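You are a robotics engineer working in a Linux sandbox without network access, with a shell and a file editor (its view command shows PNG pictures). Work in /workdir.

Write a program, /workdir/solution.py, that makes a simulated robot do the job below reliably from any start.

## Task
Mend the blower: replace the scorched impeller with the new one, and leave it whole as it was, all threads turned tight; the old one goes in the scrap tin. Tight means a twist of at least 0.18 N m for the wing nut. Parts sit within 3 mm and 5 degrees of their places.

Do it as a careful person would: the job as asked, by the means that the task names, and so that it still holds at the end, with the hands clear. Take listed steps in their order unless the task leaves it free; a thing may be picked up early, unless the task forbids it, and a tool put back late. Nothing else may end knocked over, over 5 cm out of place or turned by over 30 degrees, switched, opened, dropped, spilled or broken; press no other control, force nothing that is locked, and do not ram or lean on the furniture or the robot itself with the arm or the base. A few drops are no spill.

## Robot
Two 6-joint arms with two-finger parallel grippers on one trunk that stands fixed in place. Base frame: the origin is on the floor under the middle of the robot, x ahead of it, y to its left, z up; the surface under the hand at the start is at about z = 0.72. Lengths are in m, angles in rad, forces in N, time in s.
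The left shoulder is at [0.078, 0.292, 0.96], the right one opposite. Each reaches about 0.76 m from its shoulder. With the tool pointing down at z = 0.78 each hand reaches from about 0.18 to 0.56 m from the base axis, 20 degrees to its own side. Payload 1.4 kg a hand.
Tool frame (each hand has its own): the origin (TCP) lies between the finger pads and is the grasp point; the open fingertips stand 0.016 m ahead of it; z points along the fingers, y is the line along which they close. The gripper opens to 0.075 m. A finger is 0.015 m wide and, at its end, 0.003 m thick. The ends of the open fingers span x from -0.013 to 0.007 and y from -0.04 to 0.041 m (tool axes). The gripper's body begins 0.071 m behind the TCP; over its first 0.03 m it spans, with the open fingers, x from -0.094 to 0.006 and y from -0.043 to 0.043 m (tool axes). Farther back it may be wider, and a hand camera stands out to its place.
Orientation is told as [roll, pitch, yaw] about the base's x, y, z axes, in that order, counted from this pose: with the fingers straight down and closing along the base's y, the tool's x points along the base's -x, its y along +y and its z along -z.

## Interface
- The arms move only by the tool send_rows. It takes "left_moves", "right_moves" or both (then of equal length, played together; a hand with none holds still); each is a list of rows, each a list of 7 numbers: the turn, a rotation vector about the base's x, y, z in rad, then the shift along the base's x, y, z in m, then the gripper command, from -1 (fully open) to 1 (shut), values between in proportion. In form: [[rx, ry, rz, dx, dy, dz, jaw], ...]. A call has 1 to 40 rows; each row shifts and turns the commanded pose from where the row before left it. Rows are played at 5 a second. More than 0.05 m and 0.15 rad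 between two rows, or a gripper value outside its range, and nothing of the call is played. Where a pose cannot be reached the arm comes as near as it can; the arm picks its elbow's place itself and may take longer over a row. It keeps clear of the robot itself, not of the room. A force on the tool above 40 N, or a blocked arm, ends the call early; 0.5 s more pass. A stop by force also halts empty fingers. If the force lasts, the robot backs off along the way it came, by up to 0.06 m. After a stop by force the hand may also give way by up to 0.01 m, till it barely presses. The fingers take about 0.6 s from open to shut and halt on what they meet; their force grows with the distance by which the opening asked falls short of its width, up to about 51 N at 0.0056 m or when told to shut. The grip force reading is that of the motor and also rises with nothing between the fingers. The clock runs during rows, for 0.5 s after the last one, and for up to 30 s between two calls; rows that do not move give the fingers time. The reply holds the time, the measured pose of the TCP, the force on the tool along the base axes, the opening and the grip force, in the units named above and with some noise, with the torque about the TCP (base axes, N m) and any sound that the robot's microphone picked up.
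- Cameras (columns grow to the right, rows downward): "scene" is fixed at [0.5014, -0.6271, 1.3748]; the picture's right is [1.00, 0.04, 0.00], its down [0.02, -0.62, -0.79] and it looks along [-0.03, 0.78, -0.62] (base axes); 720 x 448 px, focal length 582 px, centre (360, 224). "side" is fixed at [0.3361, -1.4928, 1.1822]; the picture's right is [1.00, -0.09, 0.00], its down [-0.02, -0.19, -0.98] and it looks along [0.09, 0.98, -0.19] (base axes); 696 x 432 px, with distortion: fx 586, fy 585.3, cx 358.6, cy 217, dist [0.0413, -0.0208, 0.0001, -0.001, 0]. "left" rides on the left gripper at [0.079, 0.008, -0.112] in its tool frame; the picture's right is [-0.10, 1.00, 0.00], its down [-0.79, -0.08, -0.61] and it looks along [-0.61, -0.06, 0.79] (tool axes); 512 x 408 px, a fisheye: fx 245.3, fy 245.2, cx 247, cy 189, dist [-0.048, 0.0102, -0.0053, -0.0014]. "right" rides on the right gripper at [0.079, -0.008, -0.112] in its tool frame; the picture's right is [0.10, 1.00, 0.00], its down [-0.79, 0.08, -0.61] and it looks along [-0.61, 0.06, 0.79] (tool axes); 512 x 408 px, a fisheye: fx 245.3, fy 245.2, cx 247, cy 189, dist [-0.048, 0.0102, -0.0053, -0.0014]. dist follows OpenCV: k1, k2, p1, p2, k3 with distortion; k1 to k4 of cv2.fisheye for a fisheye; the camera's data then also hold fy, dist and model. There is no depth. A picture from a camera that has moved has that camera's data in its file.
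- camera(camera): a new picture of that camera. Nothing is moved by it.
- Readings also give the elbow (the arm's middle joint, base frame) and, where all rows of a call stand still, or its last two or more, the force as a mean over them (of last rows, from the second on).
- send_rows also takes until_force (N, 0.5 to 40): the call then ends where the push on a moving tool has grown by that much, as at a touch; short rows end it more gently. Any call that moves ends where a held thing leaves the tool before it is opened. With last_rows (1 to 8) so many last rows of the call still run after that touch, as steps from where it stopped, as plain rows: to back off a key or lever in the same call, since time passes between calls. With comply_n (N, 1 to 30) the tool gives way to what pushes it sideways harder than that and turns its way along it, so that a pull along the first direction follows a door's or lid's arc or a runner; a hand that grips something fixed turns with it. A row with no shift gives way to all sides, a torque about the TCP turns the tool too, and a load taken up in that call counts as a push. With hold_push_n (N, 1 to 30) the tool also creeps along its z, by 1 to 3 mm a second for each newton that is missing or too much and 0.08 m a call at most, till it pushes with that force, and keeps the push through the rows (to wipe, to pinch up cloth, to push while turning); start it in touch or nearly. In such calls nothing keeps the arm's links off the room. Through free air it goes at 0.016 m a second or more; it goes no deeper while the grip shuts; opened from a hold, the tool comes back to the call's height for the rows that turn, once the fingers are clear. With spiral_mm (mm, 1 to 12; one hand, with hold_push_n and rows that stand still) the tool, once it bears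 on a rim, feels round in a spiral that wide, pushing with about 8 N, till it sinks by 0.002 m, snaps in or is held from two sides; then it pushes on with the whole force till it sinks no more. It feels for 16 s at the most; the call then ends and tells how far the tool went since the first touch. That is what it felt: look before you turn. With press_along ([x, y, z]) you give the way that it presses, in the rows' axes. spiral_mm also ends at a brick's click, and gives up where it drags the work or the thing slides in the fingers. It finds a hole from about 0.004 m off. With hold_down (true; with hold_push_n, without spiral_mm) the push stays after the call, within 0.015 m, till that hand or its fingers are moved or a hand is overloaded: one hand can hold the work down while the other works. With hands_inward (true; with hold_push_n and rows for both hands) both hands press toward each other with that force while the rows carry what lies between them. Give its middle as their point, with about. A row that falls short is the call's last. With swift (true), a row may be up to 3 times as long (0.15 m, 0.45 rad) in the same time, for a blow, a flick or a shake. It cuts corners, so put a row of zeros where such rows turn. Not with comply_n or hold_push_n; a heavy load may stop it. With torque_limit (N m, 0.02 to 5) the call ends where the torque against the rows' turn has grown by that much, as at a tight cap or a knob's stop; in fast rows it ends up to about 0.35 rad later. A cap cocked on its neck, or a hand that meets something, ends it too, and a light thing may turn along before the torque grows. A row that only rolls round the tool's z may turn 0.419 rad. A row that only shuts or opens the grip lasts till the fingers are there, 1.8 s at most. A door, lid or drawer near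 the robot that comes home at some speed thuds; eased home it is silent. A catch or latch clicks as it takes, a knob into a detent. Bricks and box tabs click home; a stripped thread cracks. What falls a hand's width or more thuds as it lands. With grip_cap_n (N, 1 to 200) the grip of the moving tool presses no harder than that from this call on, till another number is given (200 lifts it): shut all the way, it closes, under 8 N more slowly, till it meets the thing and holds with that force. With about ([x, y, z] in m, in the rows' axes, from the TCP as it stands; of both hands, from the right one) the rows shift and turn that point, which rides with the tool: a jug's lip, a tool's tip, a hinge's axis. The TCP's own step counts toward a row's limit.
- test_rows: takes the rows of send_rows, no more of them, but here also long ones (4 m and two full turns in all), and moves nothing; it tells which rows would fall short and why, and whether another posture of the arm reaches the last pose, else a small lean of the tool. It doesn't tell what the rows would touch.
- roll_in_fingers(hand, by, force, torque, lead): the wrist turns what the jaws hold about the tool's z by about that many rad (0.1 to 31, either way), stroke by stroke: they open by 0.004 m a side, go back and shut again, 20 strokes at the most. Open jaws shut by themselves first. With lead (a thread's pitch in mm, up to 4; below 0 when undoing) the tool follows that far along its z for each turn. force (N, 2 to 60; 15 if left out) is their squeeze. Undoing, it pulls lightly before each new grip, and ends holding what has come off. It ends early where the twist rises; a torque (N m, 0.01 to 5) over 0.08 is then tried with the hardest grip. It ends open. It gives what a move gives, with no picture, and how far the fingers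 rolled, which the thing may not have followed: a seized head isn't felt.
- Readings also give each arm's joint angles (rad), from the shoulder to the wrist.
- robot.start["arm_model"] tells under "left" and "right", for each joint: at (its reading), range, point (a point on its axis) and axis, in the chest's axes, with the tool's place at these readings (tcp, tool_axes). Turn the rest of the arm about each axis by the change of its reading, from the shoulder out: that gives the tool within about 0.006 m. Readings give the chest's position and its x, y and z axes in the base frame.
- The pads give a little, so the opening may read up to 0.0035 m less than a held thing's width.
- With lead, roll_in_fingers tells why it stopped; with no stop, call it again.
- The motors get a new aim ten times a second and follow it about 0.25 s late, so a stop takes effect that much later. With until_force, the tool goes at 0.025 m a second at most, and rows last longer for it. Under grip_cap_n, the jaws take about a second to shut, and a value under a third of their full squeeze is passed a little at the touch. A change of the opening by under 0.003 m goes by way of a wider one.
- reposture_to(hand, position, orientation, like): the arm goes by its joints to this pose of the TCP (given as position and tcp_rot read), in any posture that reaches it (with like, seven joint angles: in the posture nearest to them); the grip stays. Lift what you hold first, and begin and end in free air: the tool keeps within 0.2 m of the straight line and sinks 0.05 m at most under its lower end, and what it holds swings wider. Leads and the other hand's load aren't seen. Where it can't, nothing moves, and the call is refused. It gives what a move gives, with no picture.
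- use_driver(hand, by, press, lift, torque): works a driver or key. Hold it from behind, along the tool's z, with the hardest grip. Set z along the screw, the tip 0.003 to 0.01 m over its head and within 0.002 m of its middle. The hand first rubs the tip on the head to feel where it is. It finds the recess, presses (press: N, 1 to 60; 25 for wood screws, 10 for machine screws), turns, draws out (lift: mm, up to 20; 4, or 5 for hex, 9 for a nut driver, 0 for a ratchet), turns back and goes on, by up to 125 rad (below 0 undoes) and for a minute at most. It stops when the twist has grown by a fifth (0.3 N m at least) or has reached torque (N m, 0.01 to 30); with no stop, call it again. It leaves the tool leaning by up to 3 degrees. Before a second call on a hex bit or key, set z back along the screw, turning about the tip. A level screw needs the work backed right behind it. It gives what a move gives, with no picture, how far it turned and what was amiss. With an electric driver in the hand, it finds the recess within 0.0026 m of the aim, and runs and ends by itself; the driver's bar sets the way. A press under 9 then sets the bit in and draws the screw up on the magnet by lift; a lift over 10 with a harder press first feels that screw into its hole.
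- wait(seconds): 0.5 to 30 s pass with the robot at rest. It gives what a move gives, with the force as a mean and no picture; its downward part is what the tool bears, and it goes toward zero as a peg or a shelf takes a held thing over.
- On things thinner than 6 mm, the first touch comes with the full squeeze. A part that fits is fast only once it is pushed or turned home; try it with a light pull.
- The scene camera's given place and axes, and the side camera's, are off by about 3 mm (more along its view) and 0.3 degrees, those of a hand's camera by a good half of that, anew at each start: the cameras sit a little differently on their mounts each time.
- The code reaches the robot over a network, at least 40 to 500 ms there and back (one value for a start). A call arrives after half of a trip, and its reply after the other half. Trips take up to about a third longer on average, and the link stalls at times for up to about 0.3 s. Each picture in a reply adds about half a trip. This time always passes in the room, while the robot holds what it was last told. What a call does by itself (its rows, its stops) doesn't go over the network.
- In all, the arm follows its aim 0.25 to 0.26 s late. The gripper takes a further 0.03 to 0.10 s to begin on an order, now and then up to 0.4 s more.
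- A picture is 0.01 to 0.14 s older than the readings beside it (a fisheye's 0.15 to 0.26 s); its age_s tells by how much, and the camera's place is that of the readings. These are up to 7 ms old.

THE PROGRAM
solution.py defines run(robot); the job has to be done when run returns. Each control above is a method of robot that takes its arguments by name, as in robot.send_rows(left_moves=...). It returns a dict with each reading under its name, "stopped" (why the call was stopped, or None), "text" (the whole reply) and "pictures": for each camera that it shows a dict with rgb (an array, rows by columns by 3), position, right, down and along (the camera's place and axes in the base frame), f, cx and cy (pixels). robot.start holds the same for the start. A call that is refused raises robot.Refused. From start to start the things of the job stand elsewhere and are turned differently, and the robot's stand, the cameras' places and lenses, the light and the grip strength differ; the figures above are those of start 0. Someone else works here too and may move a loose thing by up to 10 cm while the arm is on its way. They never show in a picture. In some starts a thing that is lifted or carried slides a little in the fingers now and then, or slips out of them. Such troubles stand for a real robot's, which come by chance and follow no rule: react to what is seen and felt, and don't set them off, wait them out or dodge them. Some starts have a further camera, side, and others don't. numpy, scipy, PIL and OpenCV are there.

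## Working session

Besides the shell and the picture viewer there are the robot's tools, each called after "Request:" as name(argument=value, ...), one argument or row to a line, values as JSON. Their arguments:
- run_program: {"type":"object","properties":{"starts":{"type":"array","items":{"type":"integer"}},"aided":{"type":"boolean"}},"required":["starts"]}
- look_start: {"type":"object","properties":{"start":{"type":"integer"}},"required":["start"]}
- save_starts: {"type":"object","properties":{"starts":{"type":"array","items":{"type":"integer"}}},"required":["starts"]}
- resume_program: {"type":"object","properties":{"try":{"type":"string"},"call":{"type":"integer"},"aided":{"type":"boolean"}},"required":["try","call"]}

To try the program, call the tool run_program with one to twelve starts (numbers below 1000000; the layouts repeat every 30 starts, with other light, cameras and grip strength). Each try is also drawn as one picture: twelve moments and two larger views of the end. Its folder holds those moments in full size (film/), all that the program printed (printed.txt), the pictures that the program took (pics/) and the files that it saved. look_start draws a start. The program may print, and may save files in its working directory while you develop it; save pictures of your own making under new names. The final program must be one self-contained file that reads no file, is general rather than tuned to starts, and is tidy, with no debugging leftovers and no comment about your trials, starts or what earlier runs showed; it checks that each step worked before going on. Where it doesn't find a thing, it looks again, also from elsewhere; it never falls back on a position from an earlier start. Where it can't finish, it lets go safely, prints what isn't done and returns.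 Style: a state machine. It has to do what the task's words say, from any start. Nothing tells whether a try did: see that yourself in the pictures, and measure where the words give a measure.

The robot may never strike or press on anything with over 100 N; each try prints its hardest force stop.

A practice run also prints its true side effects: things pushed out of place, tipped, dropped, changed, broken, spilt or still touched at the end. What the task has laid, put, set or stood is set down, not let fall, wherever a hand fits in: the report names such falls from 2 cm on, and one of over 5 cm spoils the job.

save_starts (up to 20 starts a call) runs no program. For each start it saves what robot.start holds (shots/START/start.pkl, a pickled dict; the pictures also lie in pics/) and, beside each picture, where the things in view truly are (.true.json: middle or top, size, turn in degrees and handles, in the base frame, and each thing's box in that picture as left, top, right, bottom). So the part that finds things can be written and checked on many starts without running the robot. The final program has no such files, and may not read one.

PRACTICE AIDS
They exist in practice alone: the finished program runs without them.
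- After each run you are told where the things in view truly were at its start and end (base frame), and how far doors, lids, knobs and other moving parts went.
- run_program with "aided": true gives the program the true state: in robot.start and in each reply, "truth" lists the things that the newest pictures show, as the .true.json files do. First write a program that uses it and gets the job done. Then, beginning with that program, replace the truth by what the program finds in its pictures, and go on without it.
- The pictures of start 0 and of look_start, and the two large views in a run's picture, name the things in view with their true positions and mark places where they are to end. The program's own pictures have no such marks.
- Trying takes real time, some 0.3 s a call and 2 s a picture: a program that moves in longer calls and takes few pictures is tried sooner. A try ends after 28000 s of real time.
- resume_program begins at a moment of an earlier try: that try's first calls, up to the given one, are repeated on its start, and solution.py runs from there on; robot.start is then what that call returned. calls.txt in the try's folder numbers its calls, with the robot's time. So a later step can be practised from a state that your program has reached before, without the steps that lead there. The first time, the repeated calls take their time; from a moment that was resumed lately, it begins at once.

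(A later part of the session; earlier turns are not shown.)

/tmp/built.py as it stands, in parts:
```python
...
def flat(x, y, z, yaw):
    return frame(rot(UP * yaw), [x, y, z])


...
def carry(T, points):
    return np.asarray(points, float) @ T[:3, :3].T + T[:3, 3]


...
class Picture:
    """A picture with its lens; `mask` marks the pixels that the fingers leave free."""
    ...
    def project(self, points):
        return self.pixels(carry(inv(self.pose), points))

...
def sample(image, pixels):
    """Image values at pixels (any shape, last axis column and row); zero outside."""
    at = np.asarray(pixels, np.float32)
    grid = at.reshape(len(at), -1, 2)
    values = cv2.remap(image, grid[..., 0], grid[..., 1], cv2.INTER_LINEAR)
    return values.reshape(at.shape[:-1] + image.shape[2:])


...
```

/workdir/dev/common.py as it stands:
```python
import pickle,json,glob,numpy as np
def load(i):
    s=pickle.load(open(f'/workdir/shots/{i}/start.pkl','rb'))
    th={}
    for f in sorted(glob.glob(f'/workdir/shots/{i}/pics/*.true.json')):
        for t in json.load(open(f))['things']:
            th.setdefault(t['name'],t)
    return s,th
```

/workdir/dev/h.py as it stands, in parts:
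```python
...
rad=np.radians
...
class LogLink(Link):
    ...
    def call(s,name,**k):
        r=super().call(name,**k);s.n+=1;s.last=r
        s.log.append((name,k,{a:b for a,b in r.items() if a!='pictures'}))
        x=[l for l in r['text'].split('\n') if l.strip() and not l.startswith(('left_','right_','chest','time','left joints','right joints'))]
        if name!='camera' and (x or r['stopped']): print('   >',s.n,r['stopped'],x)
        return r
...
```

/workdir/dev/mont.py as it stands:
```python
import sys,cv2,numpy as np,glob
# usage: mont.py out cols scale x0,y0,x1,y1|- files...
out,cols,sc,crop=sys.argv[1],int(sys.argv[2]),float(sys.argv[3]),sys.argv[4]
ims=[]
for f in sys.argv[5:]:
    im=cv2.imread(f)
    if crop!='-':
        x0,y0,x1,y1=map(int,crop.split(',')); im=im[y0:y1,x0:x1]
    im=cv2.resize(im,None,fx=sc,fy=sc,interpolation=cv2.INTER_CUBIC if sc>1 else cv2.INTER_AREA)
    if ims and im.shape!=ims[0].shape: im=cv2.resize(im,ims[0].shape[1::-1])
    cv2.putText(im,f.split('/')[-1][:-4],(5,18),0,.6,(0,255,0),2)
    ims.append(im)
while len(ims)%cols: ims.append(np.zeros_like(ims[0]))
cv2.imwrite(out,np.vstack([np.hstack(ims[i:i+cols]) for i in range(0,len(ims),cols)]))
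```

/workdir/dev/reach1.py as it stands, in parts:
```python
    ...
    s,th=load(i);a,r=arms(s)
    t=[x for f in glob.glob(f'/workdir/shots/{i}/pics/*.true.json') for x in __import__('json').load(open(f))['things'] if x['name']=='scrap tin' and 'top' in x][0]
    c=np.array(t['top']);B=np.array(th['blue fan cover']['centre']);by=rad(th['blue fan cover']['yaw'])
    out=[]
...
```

```bash
cd /workdir; sed -E 's/dq \[[^]]* ([^] ]*)\] c-q \[[^]]*\]/\1/; s/ t [0-9.]*//' runs/015_start8/out.txt | grep -v -e ^pic -e ^see | cut -c1-170 | head -150
```

```text
at # 349 miss [-1.6 -0.3  0.7] 5. F [0.7, -0.6, 2.2] M [-0.01, 0.05, -0.04] w 0.0401 g 0.0
at # 351 miss [-0.4  0.9  2.9] -1. F [-5.4, -0.1, 3.4] M [-0.06, -0.02, 0.05] w 0.0401 g 0.0
grip # 353 miss [4.7 1.1 2.9] -5. F [-5.2, -0.2, 2.1] M [0.02, -0.04, 0.0] w 0.0134 g 25.8
   T nut [-102.6  222.3    9. ] -25.0 0 [0.72, 0.738] body -52.0
   T nut [-69.8  -3.8 129. ] 55.0 1 [0.84, 0.858] body -52.0
   T nut [-72.7  -4.1  99. ] 54.0 1 [0.81, 0.828] body -52.0
CHECKPOINT nutFalse_over call 360
== offset [3, 0] [ 5.5 -0.3 -0. ]
near # 361 miss [ 2.1 -1.4  1.3] -4. F [-1.6, 0.5, 0.3] M [0.05, 0.03, 0.06] w 0.0134 g 26.8
   T nut [-66.8   0.1  95. ] 54.0 1 [0.806, 0.825] body -52.0
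down # 363 miss [ 2.5 -1.7  6.3] -2. F [1.1, -1.2, 5.7] M [0.03, 0.04, 0.03] w 0.0134 g 26.4
   T nut [-66.2   0.9  93. ] 54.0 1 [0.804, 0.822] body -52.0
[-66.9   4.2  84.2]
   T nut [-69.6  -0.2 101. ] 54.0 1 [0.812, 0.83] body -52.0
== offset [0, 3] [ 1.   3.9 -0. ]
near # 367 miss [0.8 0.  0.4] -6. F [0.0, -0.7, -0.1] M [0.0, 0.0, -0.04] w 0.0134 g 26.7
   T nut [-70.7   3.2  95. ] 54.0 1 [0.805, 0.824] body -52.0
down # 369 miss [ 0.4 -1.2  6.1] -1. F [-0.3, 0.5, 6.9] M [-0.04, 0.06, -0.01] w 0.0134 g 25.8
   T nut [-70.7   3.2  93. ] 54.0 1 [0.804, 0.822] body -52.0
[-71.    6.1  84. ]
   T nut [-72.1   3.  100. ] 55.0 1 [0.811, 0.829] body -52.0
== offset [2, 0] [-1.1 -3.5 -0. ]
near # 373 miss [1.2 0.5 1.2] 3. F [0.1, -0.1, 1.1] M [-0.01, 0.02, -0.02] w 0.0134 g 26.6
   T nut [-69.9   2.6  96. ] 55.0 1 [0.807, 0.825] body -52.0
down # 375 miss [1.1 0.2 6.1] -4. F [0.4, -0.4, 6.6] M [0.06, 0.06, 0.03] w 0.0134 g 25.9
   T nut [-69.7   1.2  93. ] 55.0 1 [0.804, 0.822] body -52.0
[-69.8   4.6  84. ]
   T nut [-69.7   1.2 101. ] 55.0 1 [0.811, 0.83] body -52.0
== offset [0, -2] [-3.9 -0.2 -0. ]
near # 379 miss [ 0.5  0.5 -0.1] -2. F [0.7, -0.2, 0.4] M [0.02, 0.06, -0.01] w 0.0134 g 25.9
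   T nut [-72.4  -0.6  94. ] 55.0 1 [0.805, 0.823] body -52.0
down # 381 miss [1.3 0.6 4.1] 1. F [-0.4, 1.2, 5.0] M [0.02, 0.06, -0.02] w 0.0134 g 26.4
   T nut [-72.4  -0.6  91. ] 55.0 0 [0.802, 0.82] body -52.0
[-72.6   3.2  82.1]
   T nut [-71.6  -1.2 102. ] 55.0 0 [0.813, 0.831] body -52.0
== offset [0, 0] [ 0.7  1.  -0. ]
near # 385 miss [ 0.5 -0.3  0.2] -7. F [-0.9, -0.2, 0.8] M [0.03, 0.0, 0.0] w 0.0134 g 26.3
   T nut [-70.8  -1.8  95. ] 54.0 0 [0.806, 0.824] body -52.0
down # 387 miss [0.1 0.3 4.5] 1. F [0.5, -2.0, 4.9] M [0.01, 0.04, 0.03] w 0.0134 g 25.9
   T nut [-72.4  -0.6  91. ] 56.0 0 [0.802, 0.82] body -52.0
[-72.5   3.7  82.4]
CHECKPOINT nutFalse_down call 388
first # 389 miss [-1.9 -2.4  1.2] -2. F [-4.8, -0.2, 0.0] M [-0.02, -0.15, 0.07] w 0.0133 g 26.0
   T nut [-72.4  -0.6  90. ] -129.0 0 [0.801, 0.819] body -52.0
rise 0.9
   T nut [-72.4  -0.6  90. ] -129.0 0 [0.801, 0.819] body -52.0
regrip # 393 miss [-0.5 -0.4  1.4] 4. F [-2.1, 2.4, 1.0] M [-0.01, -0.06, -0.01] w 0.0135 g 16.3
stroke # 394 miss [-0.1 -1.3  1.2] 5. F [-2.7, 0.1, -0.1] M [-0.05, -0.03, 0.06] w 0.0135 g 16.2
   T nut [-72.4  -0.6  90. ] 46.0 0 [0.801, 0.819] body -52.0
regrip # 396 miss [-0.1 -0.8  0.9] 3. F [1.3, -0.6, 1.8] M [0.03, 0.02, 0.01] w 0.0133 g 17.1
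stroke # 397 miss [-0.8 -0.7  0.7] 7. F [-1.5, 0.0, 0.6] M [-0.03, -0.04, 0.13] w 0.0133 g 17.7
   T nut [-72.4  -0.6  89. ] -140.0 0 [0.8, 0.818] body -52.0
regrip # 399 miss [-0.6 -0.9  1.2] 7. F [-1.9, 1.4, 0.1] M [-0.02, 0.0, 0.02] w 0.0129 g 16.4
stroke # 400 miss [-0.9 -0.6  0.7] 2. F [-2.8, 0.9, -0.4] M [-0.06, -0.02, 0.1] w 0.0127 g 17.3
   T nut [-72.4  -0.6  89. ] 31.0 0 [0.8, 0.818] body -52.0
regrip # 402 miss [-0.2 -0.4  0.8] 1. F [-2.9, 1.5, 0.2] M [-0.02, 0.02, 0.03] w 0.0127 g 18.0
stroke # 403 miss [-1.1 -1.2  0.5] 5. F [-0.8, 0.8, 0.6] M [0.01, -0.03, 0.04] w 0.0128 g 17.2
   T nut [-72.4  -0.6  88. ] -152.0 0 [0.799, 0.817] body -52.0
regrip # 405 miss [-0.4 -0.9  1.1] 9. F [0.4, -1.3, 1.6] M [-0.01, 0.02, -0.05] w 0.0126 g 16.8
stroke # 406 miss [-1.1 -1.3  0.8] 8. F [-3.1, 1.0, 0.7] M [0.0, -0.09, 0.09] w 0.0126 g 16.2
   T nut [-72.4  -0.6  88. ] 26.0 0 [0.799, 0.817] body -52.0
regrip # 408 miss [-0.2 -0.6  1.2] 8. F [0.2, -0.6, 1.4] M [-0.03, -0.02, 0.02] w 0.0127 g 18.0
stroke # 409 miss [-0.8 -0.9  0.8] 8. F [-2.6, 1.0, -0.7] M [-0.01, -0.01, 0.08] w 0.0127 g 17.6
   T nut [-72.4  -0.6  87. ] -152.0 0 [0.798, 0.816] body -52.0
regrip # 411 miss [-0.6 -0.4  0.7] 7. F [-1.8, 3.1, -0.3] M [-0.01, -0.01, -0.01] w 0.0127 g 18.1
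stroke # 412 miss [-0.9 -0.9  0.1] 7. F [-5.2, 1.2, -0.5] M [-0.03, -0.08, 0.08] w 0.0127 g 17.8
   T nut [-72.4  -0.6  87. ] 27.0 0 [0.798, 0.816] body -52.0
regrip # 414 miss [-0.4 -0.5  1. ] 4. F [-1.3, 1.3, 0.0] M [0.0, -0.02, 0.02] w 0.0127 g 17.5
stroke # 415 miss [-1.5 -1.3  0.8] 5. F [-4.2, 2.6, 0.0] M [-0.06, -0.06, 0.06] w 0.0127 g 17.3
   T nut [-72.4  -0.6  86. ] -152.0 0 [0.797, 0.815] body -52.0
regrip # 417 miss [-0.5 -0.8  1.1] 6. F [-1.4, 2.7, 0.5] M [0.05, 0.01, -0.04] w 0.0127 g 18.4
stroke # 418 miss [-1.  -1.   0.7] 2. F [-3.3, 0.7, 0.3] M [0.03, -0.02, 0.09] w 0.0127 g 17.7
   T nut [-72.4  -0.6  86. ] 27.0 0 [0.797, 0.815] body -52.0
regrip # 420 miss [-0.6 -1.   1.1] 8. F [-0.9, 1.8, 0.7] M [-0.05, -0.04, -0.02] w 0.0127 g 18.1
stroke # 421 miss [-0.8 -0.8  0.8] 4. F [-2.7, 1.5, 0.5] M [-0.05, 0.0, 0.06] w 0.0127 g 17.9
   T nut [-72.4  -0.6  85. ] -153.0 0 [0.796, 0.814] body -52.0
CHECKPOINT nutFalse_near call 422
regrip # 423 miss [ 0.  -0.2  0.8] -1. F [-1.3, 1.3, 0.4] M [-0.03, -0.03, 0.01] w 0.0124 g 42.6
y 45.9 # 424 miss [ 0.3 -0.2  1.6] 2. F [2.8, -2.8, 1.6] M [0.14, 0.07, 0.07] w 0.0124 g 42.4
y 37.3 # 425 miss [ 0.2 -0.1  1.2] 1. F [3.5, -2.9, -1.1] M [0.03, 0.13, 0.04] w 0.0124 g 43.1
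y 28.7 # 426 miss [ 0.2 -0.2  1.1] 2. F [0.6, -1.2, 0.3] M [-0.09, -0.1, 0.12] w 0.0124 g 42.3
   T nut [-72.4  -0.6  85. ] -173.0 0 [0.796, 0.814] body -52.0
y 26.4 # 428 miss [-0.2 -0.6  0.8] 10. F [0.0, -0.2, 3.4] M [-0.06, -0.04, 0.08] w 0.0124 g 42.5
y 24.1 # 429 miss [0.5 0.  1.4] 6. F [1.6, -1.7, 0.7] M [0.09, 0.02, 0.03] w 0.0124 g 42.9
y 21.8 # 430 miss [ 0.1 -0.5  1.5] 3. F [3.3, -2.9, 1.1] M [0.12, 0.17, 0.07] w 0.0124 g 43.0
y 19.5 # 431 miss [0.5 0.1 1.3] 9. F [1.1, -1.4, 1.5] M [0.11, -0.05, 0.07] w 0.0124 g 43.0
y 17.2 # 432 miss [-0.2 -0.7  1.3] 12. F [3.0, -1.3, -0.3] M [0.03, 0.08, 0.08] w 0.0124 g 43.2
y 14.9 # 433 miss [ 0.2 -0.1  1.1] 10. F [0.8, -2.4, 1.8] M [0.0, -0.04, 0.05] w 0.0124 g 42.8
y 12.6 # 434 miss [0.4 0.  1.2] 8. F [1.5, -1.1, -0.2] M [-0.12, 0.07, 0.09] w 0.0124 g 42.6
y 10.4 # 435 miss [0.6 0.3 1.3] 1. F [2.4, -2.9, 1.6] M [0.12, 0.03, 0.04] w 0.0124 g 43.5
y 8.1 # 436 miss [ 0.3 -0.4  1.2] -2. F [3.3, -2.7, 2.4] M [0.02, 0.1, 0.08] w 0.0124 g 42.8
y 5.8 # 437 miss [ 0.5 -0.2  1. ] 8. F [0.8, -0.9, 2.6] M [-0.04, 0.02, 0.1] w 0.0124 g 42.6
   T nut [-72.4  -0.6  85. ] 165.0 0 [0.796, 0.814] body -52.0
y 3.5 # 439 miss [ 0.6 -0.1  1.3] 4. F [1.3, -1.8, 0.0] M [-0.03, -0.02, 0.05] w 0.0124 g 42.7
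y 1.2 # 440 miss [0.5 0.1 1.2] 4. F [0.8, -0.2, 0.7] M [-0.07, -0.04, 0.06] w 0.0124 g 42.8
y -1.1 # 441 miss [0.5 0.1 0.9] 3. F [-0.4, -0.7, 1.7] M [0.02, -0.03, 0.07] w 0.0124 g 42.4
y -3.4 # 442 miss [0.6 0.1 1.2] 3. F [2.0, -1.8, 0.9] M [0.03, 0.06, 0.05] w 0.0124 g 42.4
y -5.7 # 443 miss [ 0.5 -0.1  1.2] 3. F [1.9, -2.5, 1.3] M [-0.04, 0.1, 0.07] w 0.0124 g 42.9
y -8.0 # 444 miss [0.5 0.1 0.9] 4. F [-1.1, 1.2, 3.6] M [-0.03, -0.09, 0.04] w 0.0124 g 42.4
y -10.3 # 445 miss [ 0.5 -0.   1.3] 3. F [0.4, -0.9, -1.4] M [0.02, -0.03, 0.07] w 0.0124 g 42.9
y -12.6 # 446 miss [ 0.3 -0.2  0.9] 8. F [-2.1, -0.3, 1.8] M [-0.03, -0.1, 0.07] w 0.0124 g 42.5
y -14.9 # 447 miss [ 0.4 -0.2  1.1] 9. F [0.1, -2.0, -0.1] M [0.02, -0.04, 0.11] w 0.0124 g 43.0
   T nut [-72.4  -0.6  85. ] 144.0 0 [0.796, 0.814] body -52.0
y -17.1 # 449 miss [ 0.2 -0.2  1. ] 1. F [0.1, -0.4, -0.3] M [0.02, -0.02, 0.05] w 0.0124 g 42.6
y -19.4 # 450 miss [ 0.2 -0.3  1. ] 3. F [-2.8, 1.5, 0.3] M [0.0, -0.17, 0.1] w 0.0124 g 42.8
   T nut [-72.4  -0.6  85. ] 139.0 0 [0.796, 0.814] body -52.0
y -21.7 # 452 miss [ 0.1 -0.5  0.9] 9. F [0.6, -1.4, 1.5] M [-0.05, -0.06, 0.07] w 0.0124 g 43.0
y -24.0 # 453 miss [ 0.3 -0.3  0.8] 4. F [0.2, -0.1, 4.3] M [0.07, -0.07, 0.06] w 0.0124 g 42.7
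y -26.3 # 454 miss [ 0.3 -0.4  1.2] 4. F [2.5, -2.4, -0.8] M [-0.03, 0.15, 0.15] w 0.0124 g 43.3
   T nut [-72.4  -0.6  85. ] 133.0 0 [0.796, 0.814] body -52.0
y -28.6 # 456 miss [ 0.4 -0.2  0.7] 1. F [-0.2, 1.0, 4.4] M [0.0, 0.03, 0.06] w 0.0124 g 42.8
y -30.9 # 457 miss [ 0.3 -0.5  1.1] 4. F [0.3, -0.8, -0.5] M [-0.07, 0.02, 0.08] w 0.0124 g 42.8
y -33.2 # 458 miss [ 0.5 -0.3  1.1] 0. F [0.5, -2.6, -0.6] M [0.05, -0.04, 0.09] w 0.0124 g 42.9
y -35.5 # 459 miss [ 0.5 -0.3  1.1] 3. F [1.2, -1.0, -1.8] M [-0.08, 0.05, 0.07] w 0.0124 g 42.8
y -37.8 # 460 miss [ 0.3 -0.5  1.1] 10. F [0.6, -1.0, -0.5] M [0.01, 0.11, 0.07] w 0.0124 g 42.7
y -40.1 # 461 miss [ 0.4 -0.4  1.1] 3. F [2.4, -1.6, 0.1] M [-0.08, 0.07, 0.05] w 0.0124 g 42.3
y -42.4 # 462 miss [ 0.3 -0.5  1.3] 9. F [2.5, -2.3, -2.0] M [0.05, -0.04, 0.11] w 0.0124 g 42.5
   T nut [-72.4  -0.6  85. ] 117.0 0 [0.796, 0.814] body -52.0
y -44.7 # 464 miss [ 0.  -0.8  1.1] 3. F [1.5, -1.7, 4.0] M [-0.01, 0.13, 0.01] w 0.0124 g 42.7
y -46.9 # 465 miss [-0.1 -0.8  1. ] 6. F [-1.8, 1.6, 2.3] M [0.02, -0.01, 0.1] w 0.0124 g 42.7
   T nut [-72.4  -0.6  85. ] 112.0 0 [0.796, 0.814] body -52.0
y -49.2 # 467 miss [ 0.1 -0.4  0.9] 1. F [-2.4, 0.4, 1.2] M [0.15, -0.11, 0.08] w 0.0124 g 42.5
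y -51.5 # 468 miss [-0.3 -1.1  1. ] 10. F [-0.4, 0.0, 3.6] M [-0.08, 0.06, 0.1] w 0.0124 g 42.5
   T nut [-72.4  -0.6  85. ] 108.0 0 [0.796, 0.814] body -52.0
y -53.8 # 470 miss [-0.  -0.5  0.9] 8. F [-1.2, -0.1, 4.4] M [0.0, -0.02, 0.08] w 0.0124 g 42.7
y -56.1 # 471 miss [ 0.2 -0.6  0.9] 1. F [-3.4, 1.5, 1.9] M [-0.09, -0.08, 0.09] w 0.0124 g 42.7
y -58.4 # 472 miss [ 0.2 -0.6  1.1] 4. F [2.2, -2.3, 0.7] M [0.1, 0.04, 0.05] w 0.0124 g 42.8
y -60.7 # 473 miss [ 0.  -0.7  0.8] 9. F [-0.3, -0.8, 4.8] M [-0.04, 0.03, 0.04] w 0.0124 g 42.5
y -63.0 # 474 miss [-0.2 -0.6  0.8] 11. F [0.8, -1.3, 3.1] M [-0.03, 0.08, 0.07] w 0.0124 g 42.9
y -65.3 # 475 miss [ 0.1 -0.7  0.9] 6. F [-2.6, 1.9, 1.5] M [0.03, -0.08, 0.07] w 0.0124 g 42.6
y -67.6 # 476 miss [-0.1 -0.9  0.9] 8. F [0.4, -1.1, 0.0] M [0.01, -0.04, -0.01] w 0.0124 g 42.8
y -69.9 # 477 miss [ 0.3 -0.7  1.1] 12. F [-2.3, 1.4, -0.3] M [0.01, 0.05, 0.04] w 0.0124 g 41.9
y -72.2 # 478 miss [ 0.4 -0.7  1.1] 4. F [-3.0, 0.7, -0.3] M [0.0, -0.04, 0.06] w 0.0124 g 42.4
y -74.4 # 479 miss [ 0.5 -0.7  1.2] -2. F [-0.2, 1.0, 0.8] M [0.03, 0.01, 0.03] w 0.0124 g 42.8
y -76.7 # 480 miss [ 0.4 -0.7  1.1] 8. F [1.2, -1.7, 2.3] M [0.02, 0.03, 0.04] w 0.0124 g 42.5
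y -79.0 # 481 miss [ 0.  -0.7  1.1] 5. F [0.1, -1.1, 1.0] M [-0.03, -0.04, 0.07] w 0.0124 g 43.1
y -81.3 # 482 miss [ 0.4 -0.8  1. ] 1. F [-3.4, 2.0, -0.5] M [-0.03, -0.14, 0.07] w 0.0124 g 42.8
y -83.6 # 483 miss [ 0.3 -0.7  1.1] 6. F [1.9, -2.6, 1.6] M [0.07, 0.01, 0.08] w 0.0124 g 42.7
y -85.9 # 484 miss [-0.1 -0.9  0.8] 6. F [-2.3, 0.5, 3.4] M [0.03, 0.01, 0.1] w 0.0124 g 42.2
   T nut [-72.4  -0.6  85. ] 73.0 0 [0.796, 0.814] body -52.0
y -88.2 # 486 miss [ 0.4 -0.8  1. ] 4. F [-0.6, -1.0, 0.0] M [-0.02, -0.03, 0.13] w 0.0124 g 42.7
   T nut [-72.4  -0.6  85. ] 71.0 0 [0.796, 0.814] body -52.0
y -90.5 # 488 miss [ 0.3 -0.9  0.9] 5. F [-3.8, 1.3, 0.1] M [-0.07, -0.14, 0.08] w 0.0124 g 42.7
y -92.8 # 489 miss [ 0.3 -0.6  0.9] -0. F [-2.3, -0.3, 0.7] M [0.04, 0.06, 0.09] w 0.0124 g 42.6
y -95.1 # 490 miss [ 0.3 -1.1  1. ] 6. F [-2.3, 2.1, -0.3] M [-0.09, -0.12, 0.09] w 0.0124 g 42.3
y -97.4 # 491 miss [ 0.1 -1.   0.7] 8. F [-2.4, 0.5, 0.1] M [-0.08, -0.11, 0.07] w 0.0124 g 42.4
y -99.7 # 492 miss [ 0.2 -1.1  0.8] 4. F [-2.8, 1.3, -1.1] M [0.0, -0.09, 0.04] w 0.0124 g 42.3
y -101.9 # 493 miss [-0.  -1.2  0.8] 8. F [-2.1, 0.7, 0.3] M [0.05, 0.04, 0.1] w 0.0124 g 43.1
   T nut [-72.4  -0.6  85. ] 57.0 0 [0.796, 0.814] body -52.0
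y -104.2 # 495 miss [ 0.1 -1.1  0.8] 11. F [-3.4, -0.2, -0.5] M [-0.02, -0.01, 0.08] w 0.0124 g 42.8
```

```bash
cd /workdir; sed -E 's/dq \[[^]]* ([^] ]*)\] c-q \[[^]]*\]/\1/; s/ t [0-9.]*//; s/ F \[[^]]*\]//' runs/015_start8/out.txt | grep -v -e ^pic -e ^see | cut -c1-150 > /tmp/o.txt; grep -n "CHECKPOINT\|^regrip.*g 4\|>" /tmp/o.txt; n=$(grep -n "nutTrue_over" /tmp/o.txt | cut -d: -f1); sed -n "$((n-36)),$((n+10))p" /tmp/o.txt; echo ...; tail -50 /tmp/o.txt
```

```text
7:CHECKPOINT nutFalse_over call 360
42:CHECKPOINT nutFalse_down call 388
77:CHECKPOINT nutFalse_near call 422
78:regrip # 423 miss [ 0.  -0.2  0.8] -1. M [-0.03, -0.03, 0.01] w 0.0124 g 42.6
174:regrip # 519 miss [-0.  -0.4  1.3] -5. M [0.11, 0.04, -0.09] w 0.0125 g 41.4
190:CHECKPOINT nutTrue_over call 546
197:CHECKPOINT nutTrue_down call 550
232:CHECKPOINT nutTrue_near call 584
233:regrip # 585 miss [ 0.3 -0.5  1.6] 3. M [0.02, -0.08, 0.0] w 0.0123 g 43.5
324:regrip # 676 miss [ 0.5 -0.8  1.9] -10. M [0.1, 0.09, -0.17] w 0.0126 g 40.1
y -111.1 # 499 miss [-0.3 -1.1  0.9] 19. M [0.06, -0.03, 0.11] w 0.0124 g 42.6
   T nut [-72.4  -0.6  85. ] 49.0 0 [0.796, 0.814] body -52.0
y -113.4 # 501 miss [ 0.1 -0.9  1.1] 14. M [0.18, -0.09, 0.17] w 0.0124 g 42.8
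   T nut [-72.4  -0.6  85. ] 46.0 0 [0.796, 0.814] body -52.0
y -115.7 # 503 miss [ 0.  -0.8  1.1] 6. M [0.13, 0.0, 0.15] w 0.0124 g 42.9
   T nut [-72.4  -0.6  85. ] 44.0 0 [0.796, 0.814] body -52.0
y -118.0 # 505 miss [ 0.3 -0.7  1. ] 15. M [0.05, 0.04, 0.19] w 0.0124 g 42.1
   T nut [-72.4  -0.6  85. ] 42.0 0 [0.796, 0.814] body -52.0
y -120.3 # 507 miss [ 0.2 -0.6  1. ] 8. M [0.03, -0.06, 0.1] w 0.0124 g 42.8
   T nut [-72.4  -0.6  85. ] 39.0 0 [0.796, 0.814] body -52.0
y -122.6 # 509 miss [ 0.2 -0.5  1. ] 11. M [0.1, 0.02, 0.12] w 0.0124 g 42.5
   T nut [-72.4  -0.6  85. ] 37.0 0 [0.796, 0.814] body -52.0
y -124.9 # 511 miss [ 0.  -0.7  0.9] 15. M [-0.06, -0.05, 0.2] w 0.0124 g 43.0
   T nut [-72.4  -0.6  85. ] 35.0 0 [0.796, 0.814] body -52.0
y -127.2 # 513 miss [-0.2 -0.8  0.9] 20. M [0.04, -0.03, 0.17] w 0.0124 g 42.5
   T nut [-72.4  -0.6  85. ] 33.0 0 [0.796, 0.814] body -52.0
y -129.4 # 515 miss [-0.9 -1.   0.8] 19. M [-0.09, 0.06, 0.26] w 0.0124 g 42.9
   T nut [-72.4  -0.6  85. ] 31.0 0 [0.796, 0.814] body -52.0
y -131.7 # 517 miss [-0.1 -0.6  0.8] 25. M [0.13, 0.0, 0.2] w 0.0124 g 43.4
   T nut [-72.4  -0.6  85. ] 29.0 0 [0.796, 0.814] body -52.0
regrip # 519 miss [-0.  -0.4  1.3] -5. M [0.11, 0.04, -0.09] w 0.0125 g 41.4
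y 45.9 # 520 miss [ 0.2 -0.5  1.8] 23. M [-0.06, -0.06, 0.22] w 0.0124 g 40.8
   T nut [-72.4  -0.6  85. ] 27.0 0 [0.796, 0.814] body -52.0
y 43.6 # 522 miss [ 0.2 -0.5  1.4] 24. M [-0.06, -0.02, 0.31] w 0.0124 g 40.6
   T nut [-72.4  -0.6  85. ] 25.0 0 [0.796, 0.814] body -52.0
y 41.3 # 524 miss [ 0.2 -0.4  1.8] 23. M [0.17, 0.09, 0.24] w 0.0125 g 41.1
   T nut [-72.4  -0.6  85. ] 23.0 0 [0.796, 0.814] body -52.0
y 39.0 # 526 miss [-0.1 -0.8  1.5] 28. M [-0.03, -0.04, 0.38] w 0.0125 g 40.7
   T nut [-72.4  -0.6  85. ] 22.0 0 [0.796, 0.814] body -52.0
   T nut [-72.4  -0.6  85. ] 21.0 0 [0.796, 0.814] body -52.0
at # 535 miss [-0.2 -0.4  0.6] 2. M [-0.01, -0.01, -0.01] w 0.0393 g 0.1
at # 537 miss [ 0.7 -0.4  2. ] -4. M [-0.03, 0.02, 0.02] w 0.0393 g 0.0
grip # 539 miss [1.1 0.  2. ] -4. M [-0.01, 0.03, 0.02] w 0.0134 g 25.7
   T nut [-52.5 197.1   9. ] 10.0 0 [0.72, 0.738] body -52.0
   T nut [ 71.6  -1.4 131. ] 50.0 1 [0.842, 0.861] body -52.0
   T nut [ 71.8  -2.8 101. ] 50.0 1 [0.811, 0.83] body -52.0
CHECKPOINT nutTrue_over call 546
== offset [0, 0] [ 2.3  1.6 -0. ]
near # 547 miss [-0.  -0.1  0.9] -0. M [0.04, 0.03, 0.04] w 0.0134 g 26.1
   T nut [72.2 -0.6 96. ] 50.0 1 [0.807, 0.826] body -52.0
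down # 549 miss [0.6 0.2 3.6] -3. M [0.08, 0.04, -0.02] w 0.0134 g 25.8
   T nut [72.9  0.2 91. ] 50.0 0 [0.802, 0.82] body -52.0
[72.1  2.2 81.5]
CHECKPOINT nutTrue_down call 550
first # 551 miss [-0.2 -0.9  0.5] 3. M [-0.08, -0.05, 0.09] w 0.0134 g 26.4
   T nut [72.9  0.2 90. ] -135.0 0 [0.801, 0.819] body -52.0
rise 1.1
...
   T nut [72.9  0.2 85. ] 0.0 0 [0.796, 0.814] body -52.0
y -31.9 # 741 miss [ 0.6 -1.2  2.5] 58. M [-0.35, -0.01, 0.53] w 0.0127 g 40.1
   T nut [72.9  0.2 85. ] -3.0 0 [0.796, 0.814] body -52.0
y -34.2 # 743 miss [ 0.5 -1.3  2.5] 60. M [-0.19, -0.09, 0.59] w 0.0127 g 40.5
   T nut [72.9  0.2 85. ] -4.0 0 [0.796, 0.814] body -52.0
y -36.5 # 745 miss [ 0.7 -1.4  3.2] 67. M [-0.2, 0.31, 0.64] w 0.0128 g 40.5
   T nut [72.9  0.2 85. ] -6.0 0 [0.796, 0.814] body -52.0
y -38.7 # 747 miss [ 0.2 -1.5  2.4] 72. M [-0.26, 0.03, 0.61] w 0.0128 g 40.4
   T nut [72.9  0.2 85. ] -8.0 0 [0.796, 0.814] body -52.0
y -41.0 # 749 miss [ 0.2 -1.4  2.5] 71. M [-0.34, 0.03, 0.67] w 0.0128 g 41.2
   T nut [72.9  0.2 85. ] -10.0 0 [0.796, 0.814] body -52.0
y -43.3 # 751 miss [ 0.2 -1.4  2.5] 73. M [-0.36, -0.12, 0.69] w 0.0126 g 40.9
   T nut [72.9  0.2 85. ] -12.0 0 [0.796, 0.814] body -52.0
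y -45.6 # 753 miss [ 0.1 -1.5  2.5] 82. M [-0.26, 0.19, 0.71] w 0.0126 g 41.6
   T nut [72.9  0.2 85. ] -13.0 0 [0.796, 0.814] body -52.0
y -47.9 # 755 miss [ 0.1 -1.5  2.5] 84. M [-0.37, 0.1, 0.7] w 0.0126 g 41.8
   T nut [72.9  0.2 85. ] -15.0 0 [0.796, 0.814] body -52.0
y -50.2 # 757 miss [ 0.1 -1.4  2.6] 84. M [-0.4, -0.05, 0.77] w 0.0127 g 41.7
   T nut [72.9  0.2 85. ] -17.0 0 [0.796, 0.814] body -52.0
y -52.5 # 759 miss [-0.  -1.4  2.7] 86. M [-0.38, 0.05, 0.79] w 0.0127 g 41.6
   T nut [72.9  0.2 85. ] -19.0 0 [0.796, 0.814] body -52.0
y -54.8 # 761 miss [-0.1 -1.3  2.7] 92. M [-0.35, 0.11, 0.86] w 0.0131 g 42.2
   T nut [72.9  0.2 85. ] -20.0 0 [0.796, 0.814] body -52.0
y -57.1 # 763 miss [-0.2 -1.2  2.9] 94. M [-0.35, 0.13, 0.83] w 0.0131 g 43.0
   T nut [72.9  0.2 85. ] -22.0 0 [0.796, 0.814] body -52.0
y -59.4 # 765 miss [-0.2 -1.2  2.8] 94. M [-0.36, 0.13, 0.89] w 0.0134 g 43.0
   T nut [72.9  0.2 85. ] -24.0 0 [0.796, 0.814] body -52.0
y -61.7 # 767 miss [-0.2 -1.1  2.9] 100. M [-0.32, 0.29, 0.98] w 0.0134 g 43.6
   T nut [72.9  0.2 85. ] -25.0 0 [0.796, 0.814] body -52.0
y -64.0 # 769 miss [-0.2 -1.1  2.9] 97. M [-0.3, 0.24, 0.99] w 0.0133 g 43.9
   T nut [72.9  0.2 85. ] -27.0 0 [0.796, 0.814] body -52.0
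y -66.2 # 771 miss [-0.3 -1.2  2.8] 103. M [-0.33, 0.16, 0.92] w 0.0133 g 43.9
   T nut [72.9  0.2 85. ] -29.0 0 [0.796, 0.814] body -52.0
y -68.5 # 773 miss [-0.5 -1.1  2.8] 109. M [-0.25, 0.3, 0.98] w 0.0133 g 44.6
   T nut [72.9  0.2 85. ] -31.0 0 [0.796, 0.814] body -52.0
y -70.8 # 775 miss [-0.3 -0.9  2.5] 111. M [-0.15, 0.27, 1.11] w 0.0133 g 44.3
   T nut [72.9  0.2 85. ] -33.0 0 [0.796, 0.814] body -52.0
y -73.1 # 777 miss [-0.1 -1.3  2.7] 110. M [-0.3, -0.01, 1.04] w 0.0134 g 44.5
   T nut [72.9  0.2 85. ] -35.0 0 [0.796, 0.814] body -52.0
y -75.4 # 779 miss [-0.2 -1.2  2.8] 120. M [-0.11, 0.29, 1.03] w 0.0134 g 45.1
   T nut [72.9  0.2 85. ] -37.0 0 [0.796, 0.814] body -52.0
y -77.7 # 781 miss [-0.3 -1.1  2.7] 119. M [0.02, 0.41, 1.18] w 0.0134 g 45.1
   T nut [72.9  0.2 85. ] -39.0 0 [0.796, 0.814] body -52.0
y -80.0 # 783 miss [-0.4 -1.1  2.7] 124. M [-0.06, 0.36, 1.15] w 0.0134 g 45.5
   T nut [72.9  0.2 85. ] -41.0 0 [0.796, 0.814] body -52.0
y -82.3 # 785 miss [-0.6 -1.3  3.2] 123. M [-0.06, 0.22, 1.16] w 0.0134 g 45.3
   T nut [72.9  0.2 85. ] -43.0 0 [0.796, 0.814] body -52.0
y -84.6 # 787 miss [-0.5 -1.3  3.1] 122. M [-0.05, 0.28, 1.21] w 0.0134 g 45.4
   T nut [72.9  0.2 85. ] -45.0 0 [0.796, 0.814] body -52.0
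   T nut [72.9  0.2 85. ] -46.0 0 [0.796, 0.814] body -52.0
```

```bash
cd /workdir; P=runs/015_start8/pics; ls $P | grep png | head -14 | tr '\n' ' '; F=$(ls $P/*.png | head -8); python3 dev/mont.py /tmp/a.png 4 3.2 195,50,315,210 $F
```

```text
389_left.png 391_left.png 393_left.png 395_left.png 397_left.png 399_left.png 401_left.png 403_left.png 406_left.png 408_left.png 410_left.png 412_left.png 414_left.png 416_left.png 
```

View /tmp/a.png

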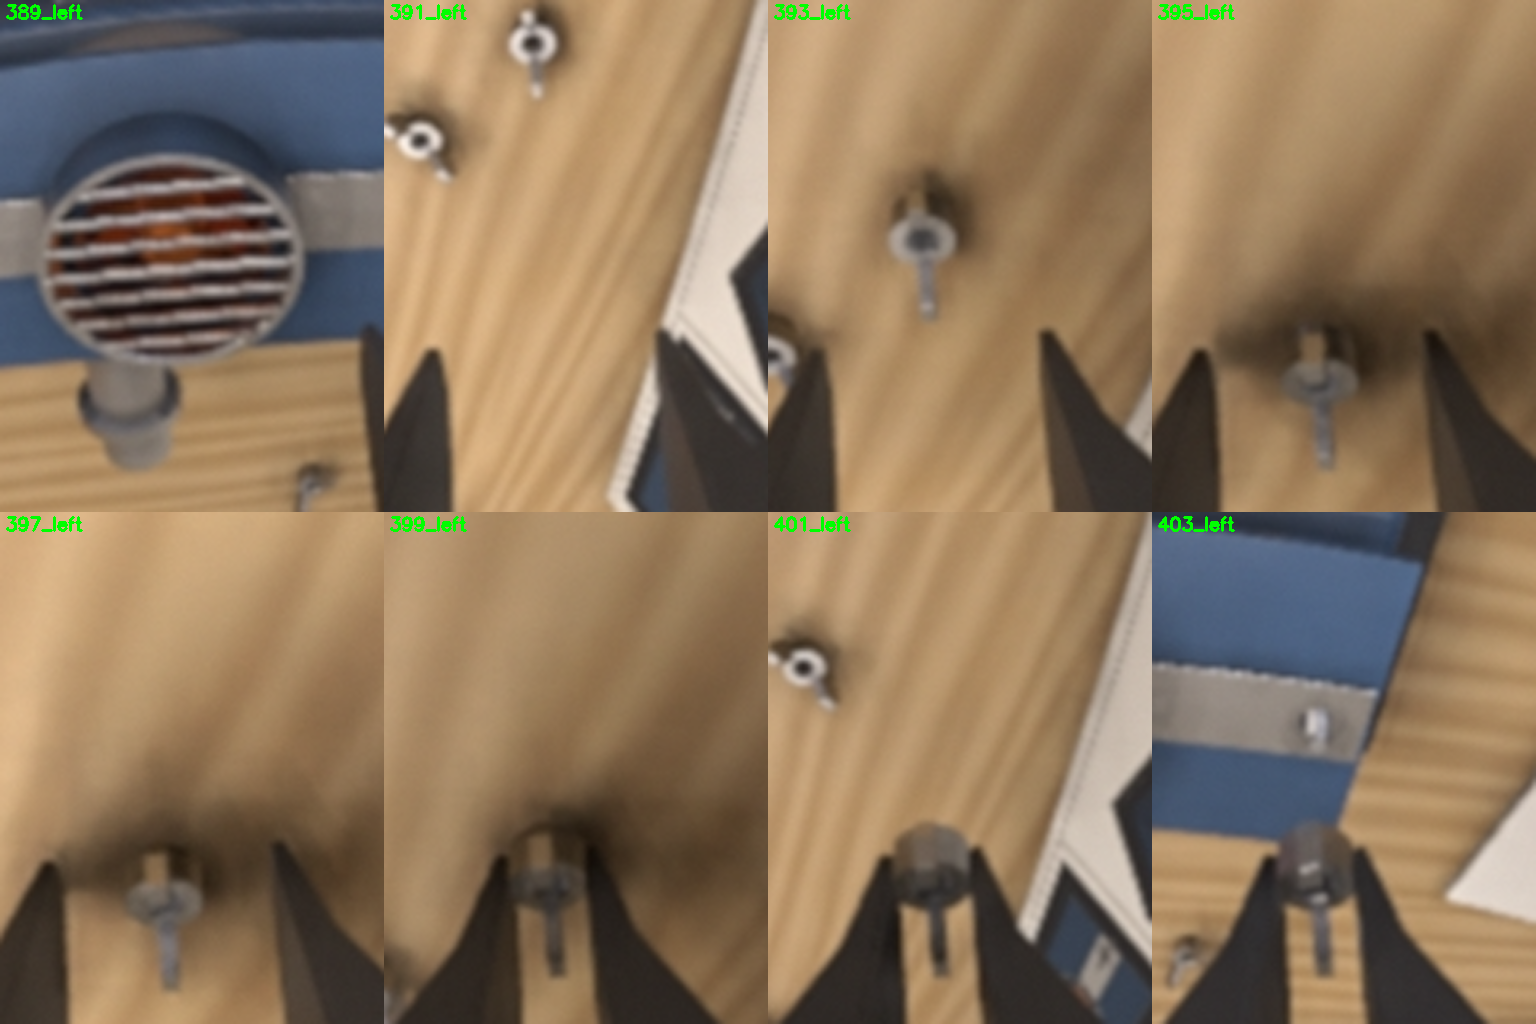

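```bash
cd /workdir/dev; cat > top2.py <<'E'
from h import *
from common import load
ims=[]
for i in map(int,sys.argv[2:]):
    s,th=load(i);p=Picture(s['pictures']['scene'])
    xs=np.arange(1.0,-.05,-.004);ys=np.arange(.85,-.45,-.004)
    G=np.stack(np.broadcast_arrays(xs[:,None],ys[None],.72),-1)
    im=sample(p.rgb,p.project(G)).astype(np.uint8).copy()
    px=lambda x,y:(int((.85-y)/.004),int((1-x)/.004))
    cv2.circle(im,px(.06,.3),int(.52/.004),(0,255,0));cv2.circle(im,px(.06,.3),int(.2/.004),(0,255,0))
    for n in('leaflet','spares board','blue fan cover','scrap tin'):
        t=[x for f in glob.glob(f'/workdir/shots/{i}/pics/*.true.json') for x in __import__('json').load(open(f))['things'] if x['name']==n and 'centre' in x]
        if not t: continue
        t=t[0];T=flat(*t['centre'],rad(t['yaw']));c=carry(T,np.array([[1,1,0],[1,-1,0],[-1,-1,0],[-1,1,0]])*t['size']/2)
        cv2.polylines(im,[np.array([px(*q[:2]) for q in c])],True,(0,255,255))
    cv2.putText(im,str(i),(5,20),0,.7,(0,255,0),2);ims.append(im[...,::-1])
cv2.imwrite(sys.argv[1],np.vstack([np.hstack(ims[i:i+5]) for i in range(0,len(ims),5)]))
E
python3 top2.py /tmp/a.png $(seq 0 29)
```

```text
(no output)
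```

View /tmp/a.png

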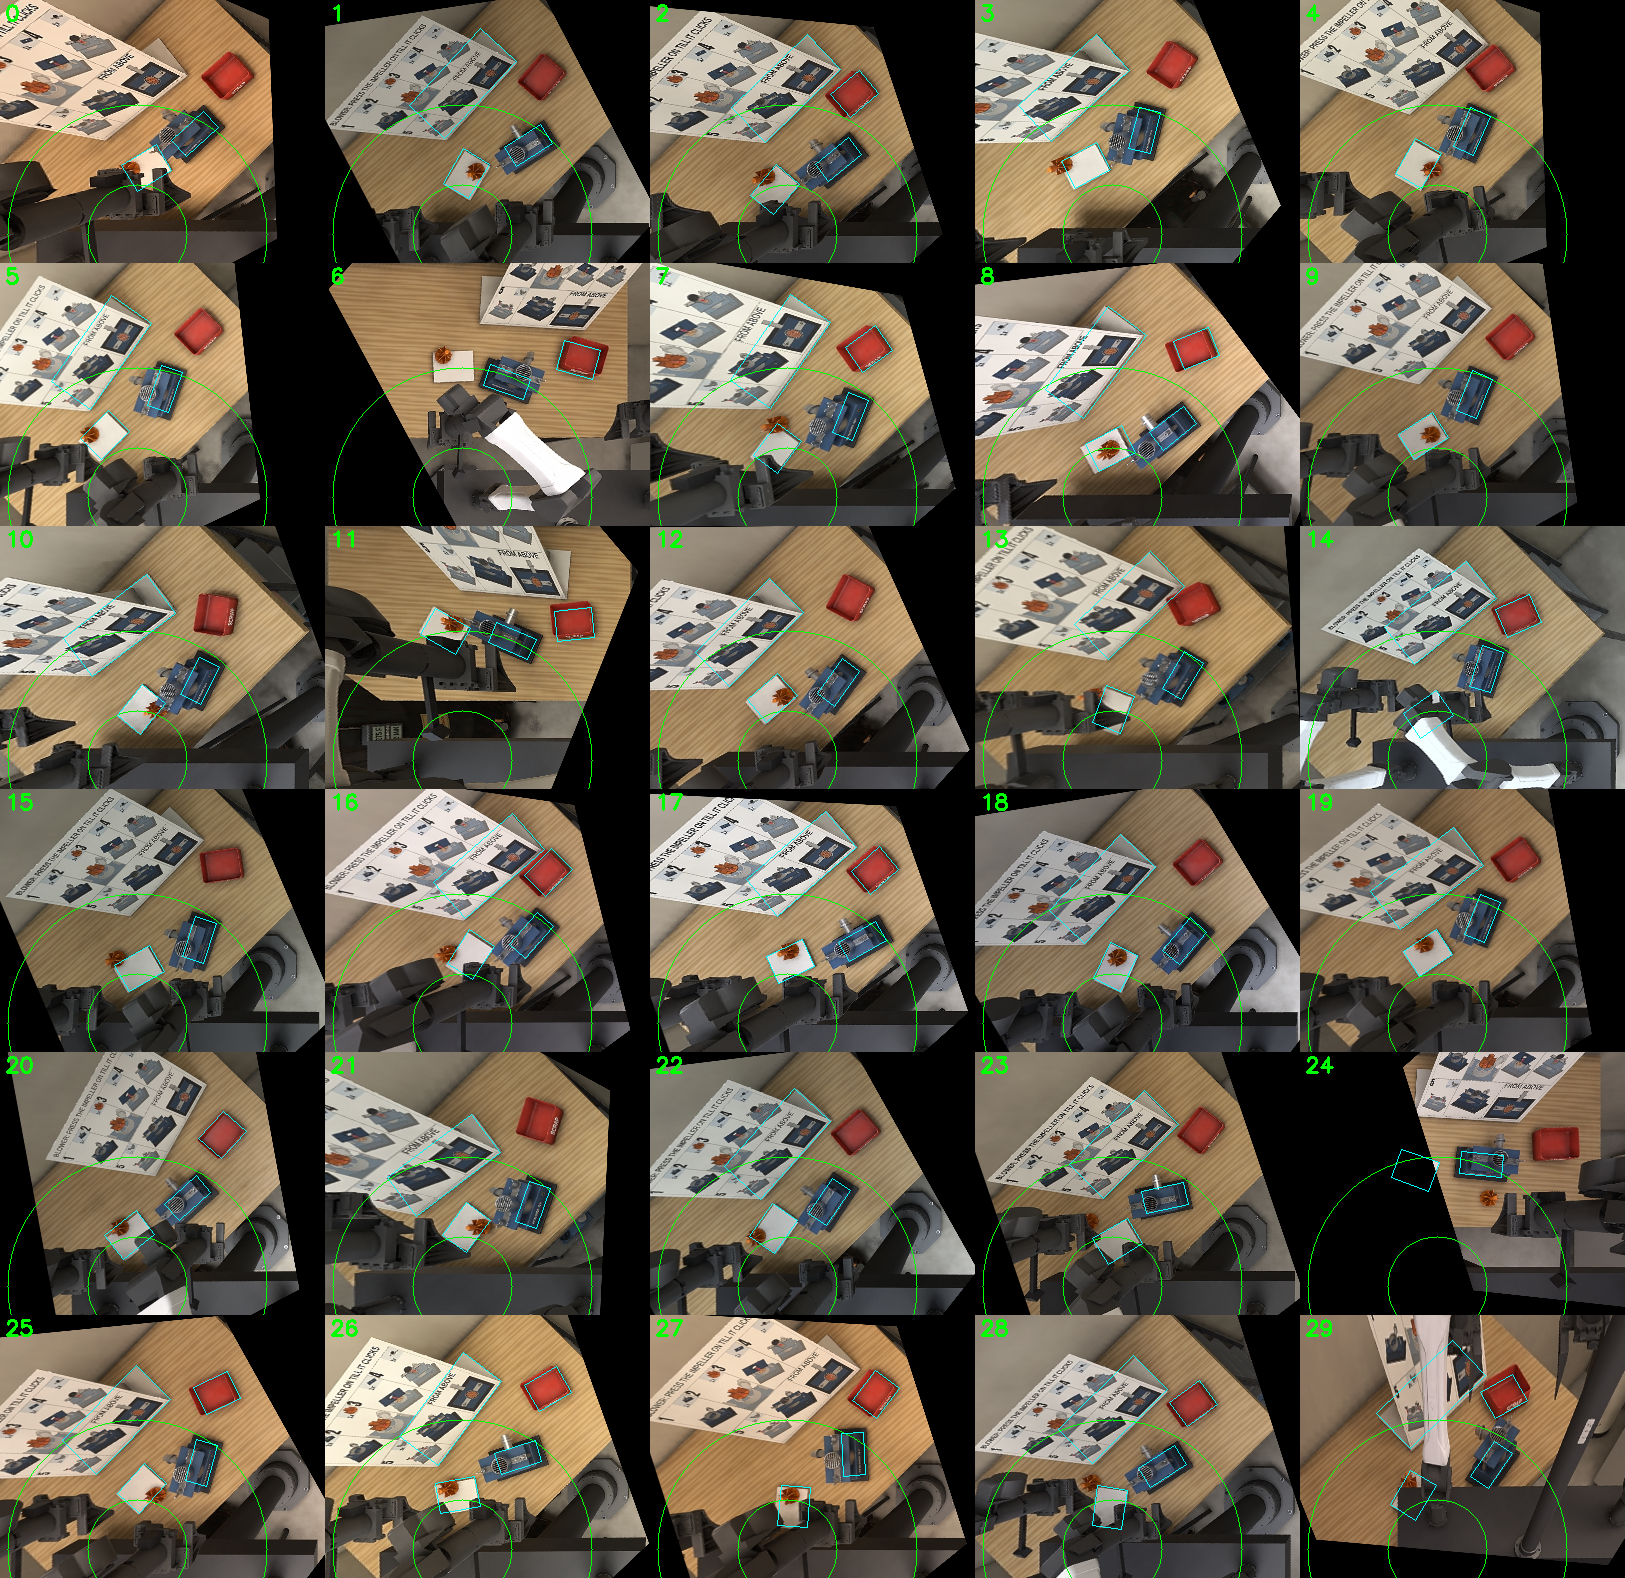

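```bash
cd /workdir; python3 - <<'E'
import cv2,numpy as np
ims=[]
for i in range(30):
    im=cv2.resize(cv2.imread(f'shots/{i}/pics/000_left.png')[:290],None,fx=.62,fy=.62,interpolation=cv2.INTER_AREA);cv2.putText(im,str(i),(5,20),0,.7,(0,255,0),2);ims.append(im)
cv2.imwrite('/tmp/a.png',np.vstack([np.hstack(ims[i:i+5]) for i in range(0,30,5)]))
E
```

```text
(no output)
```

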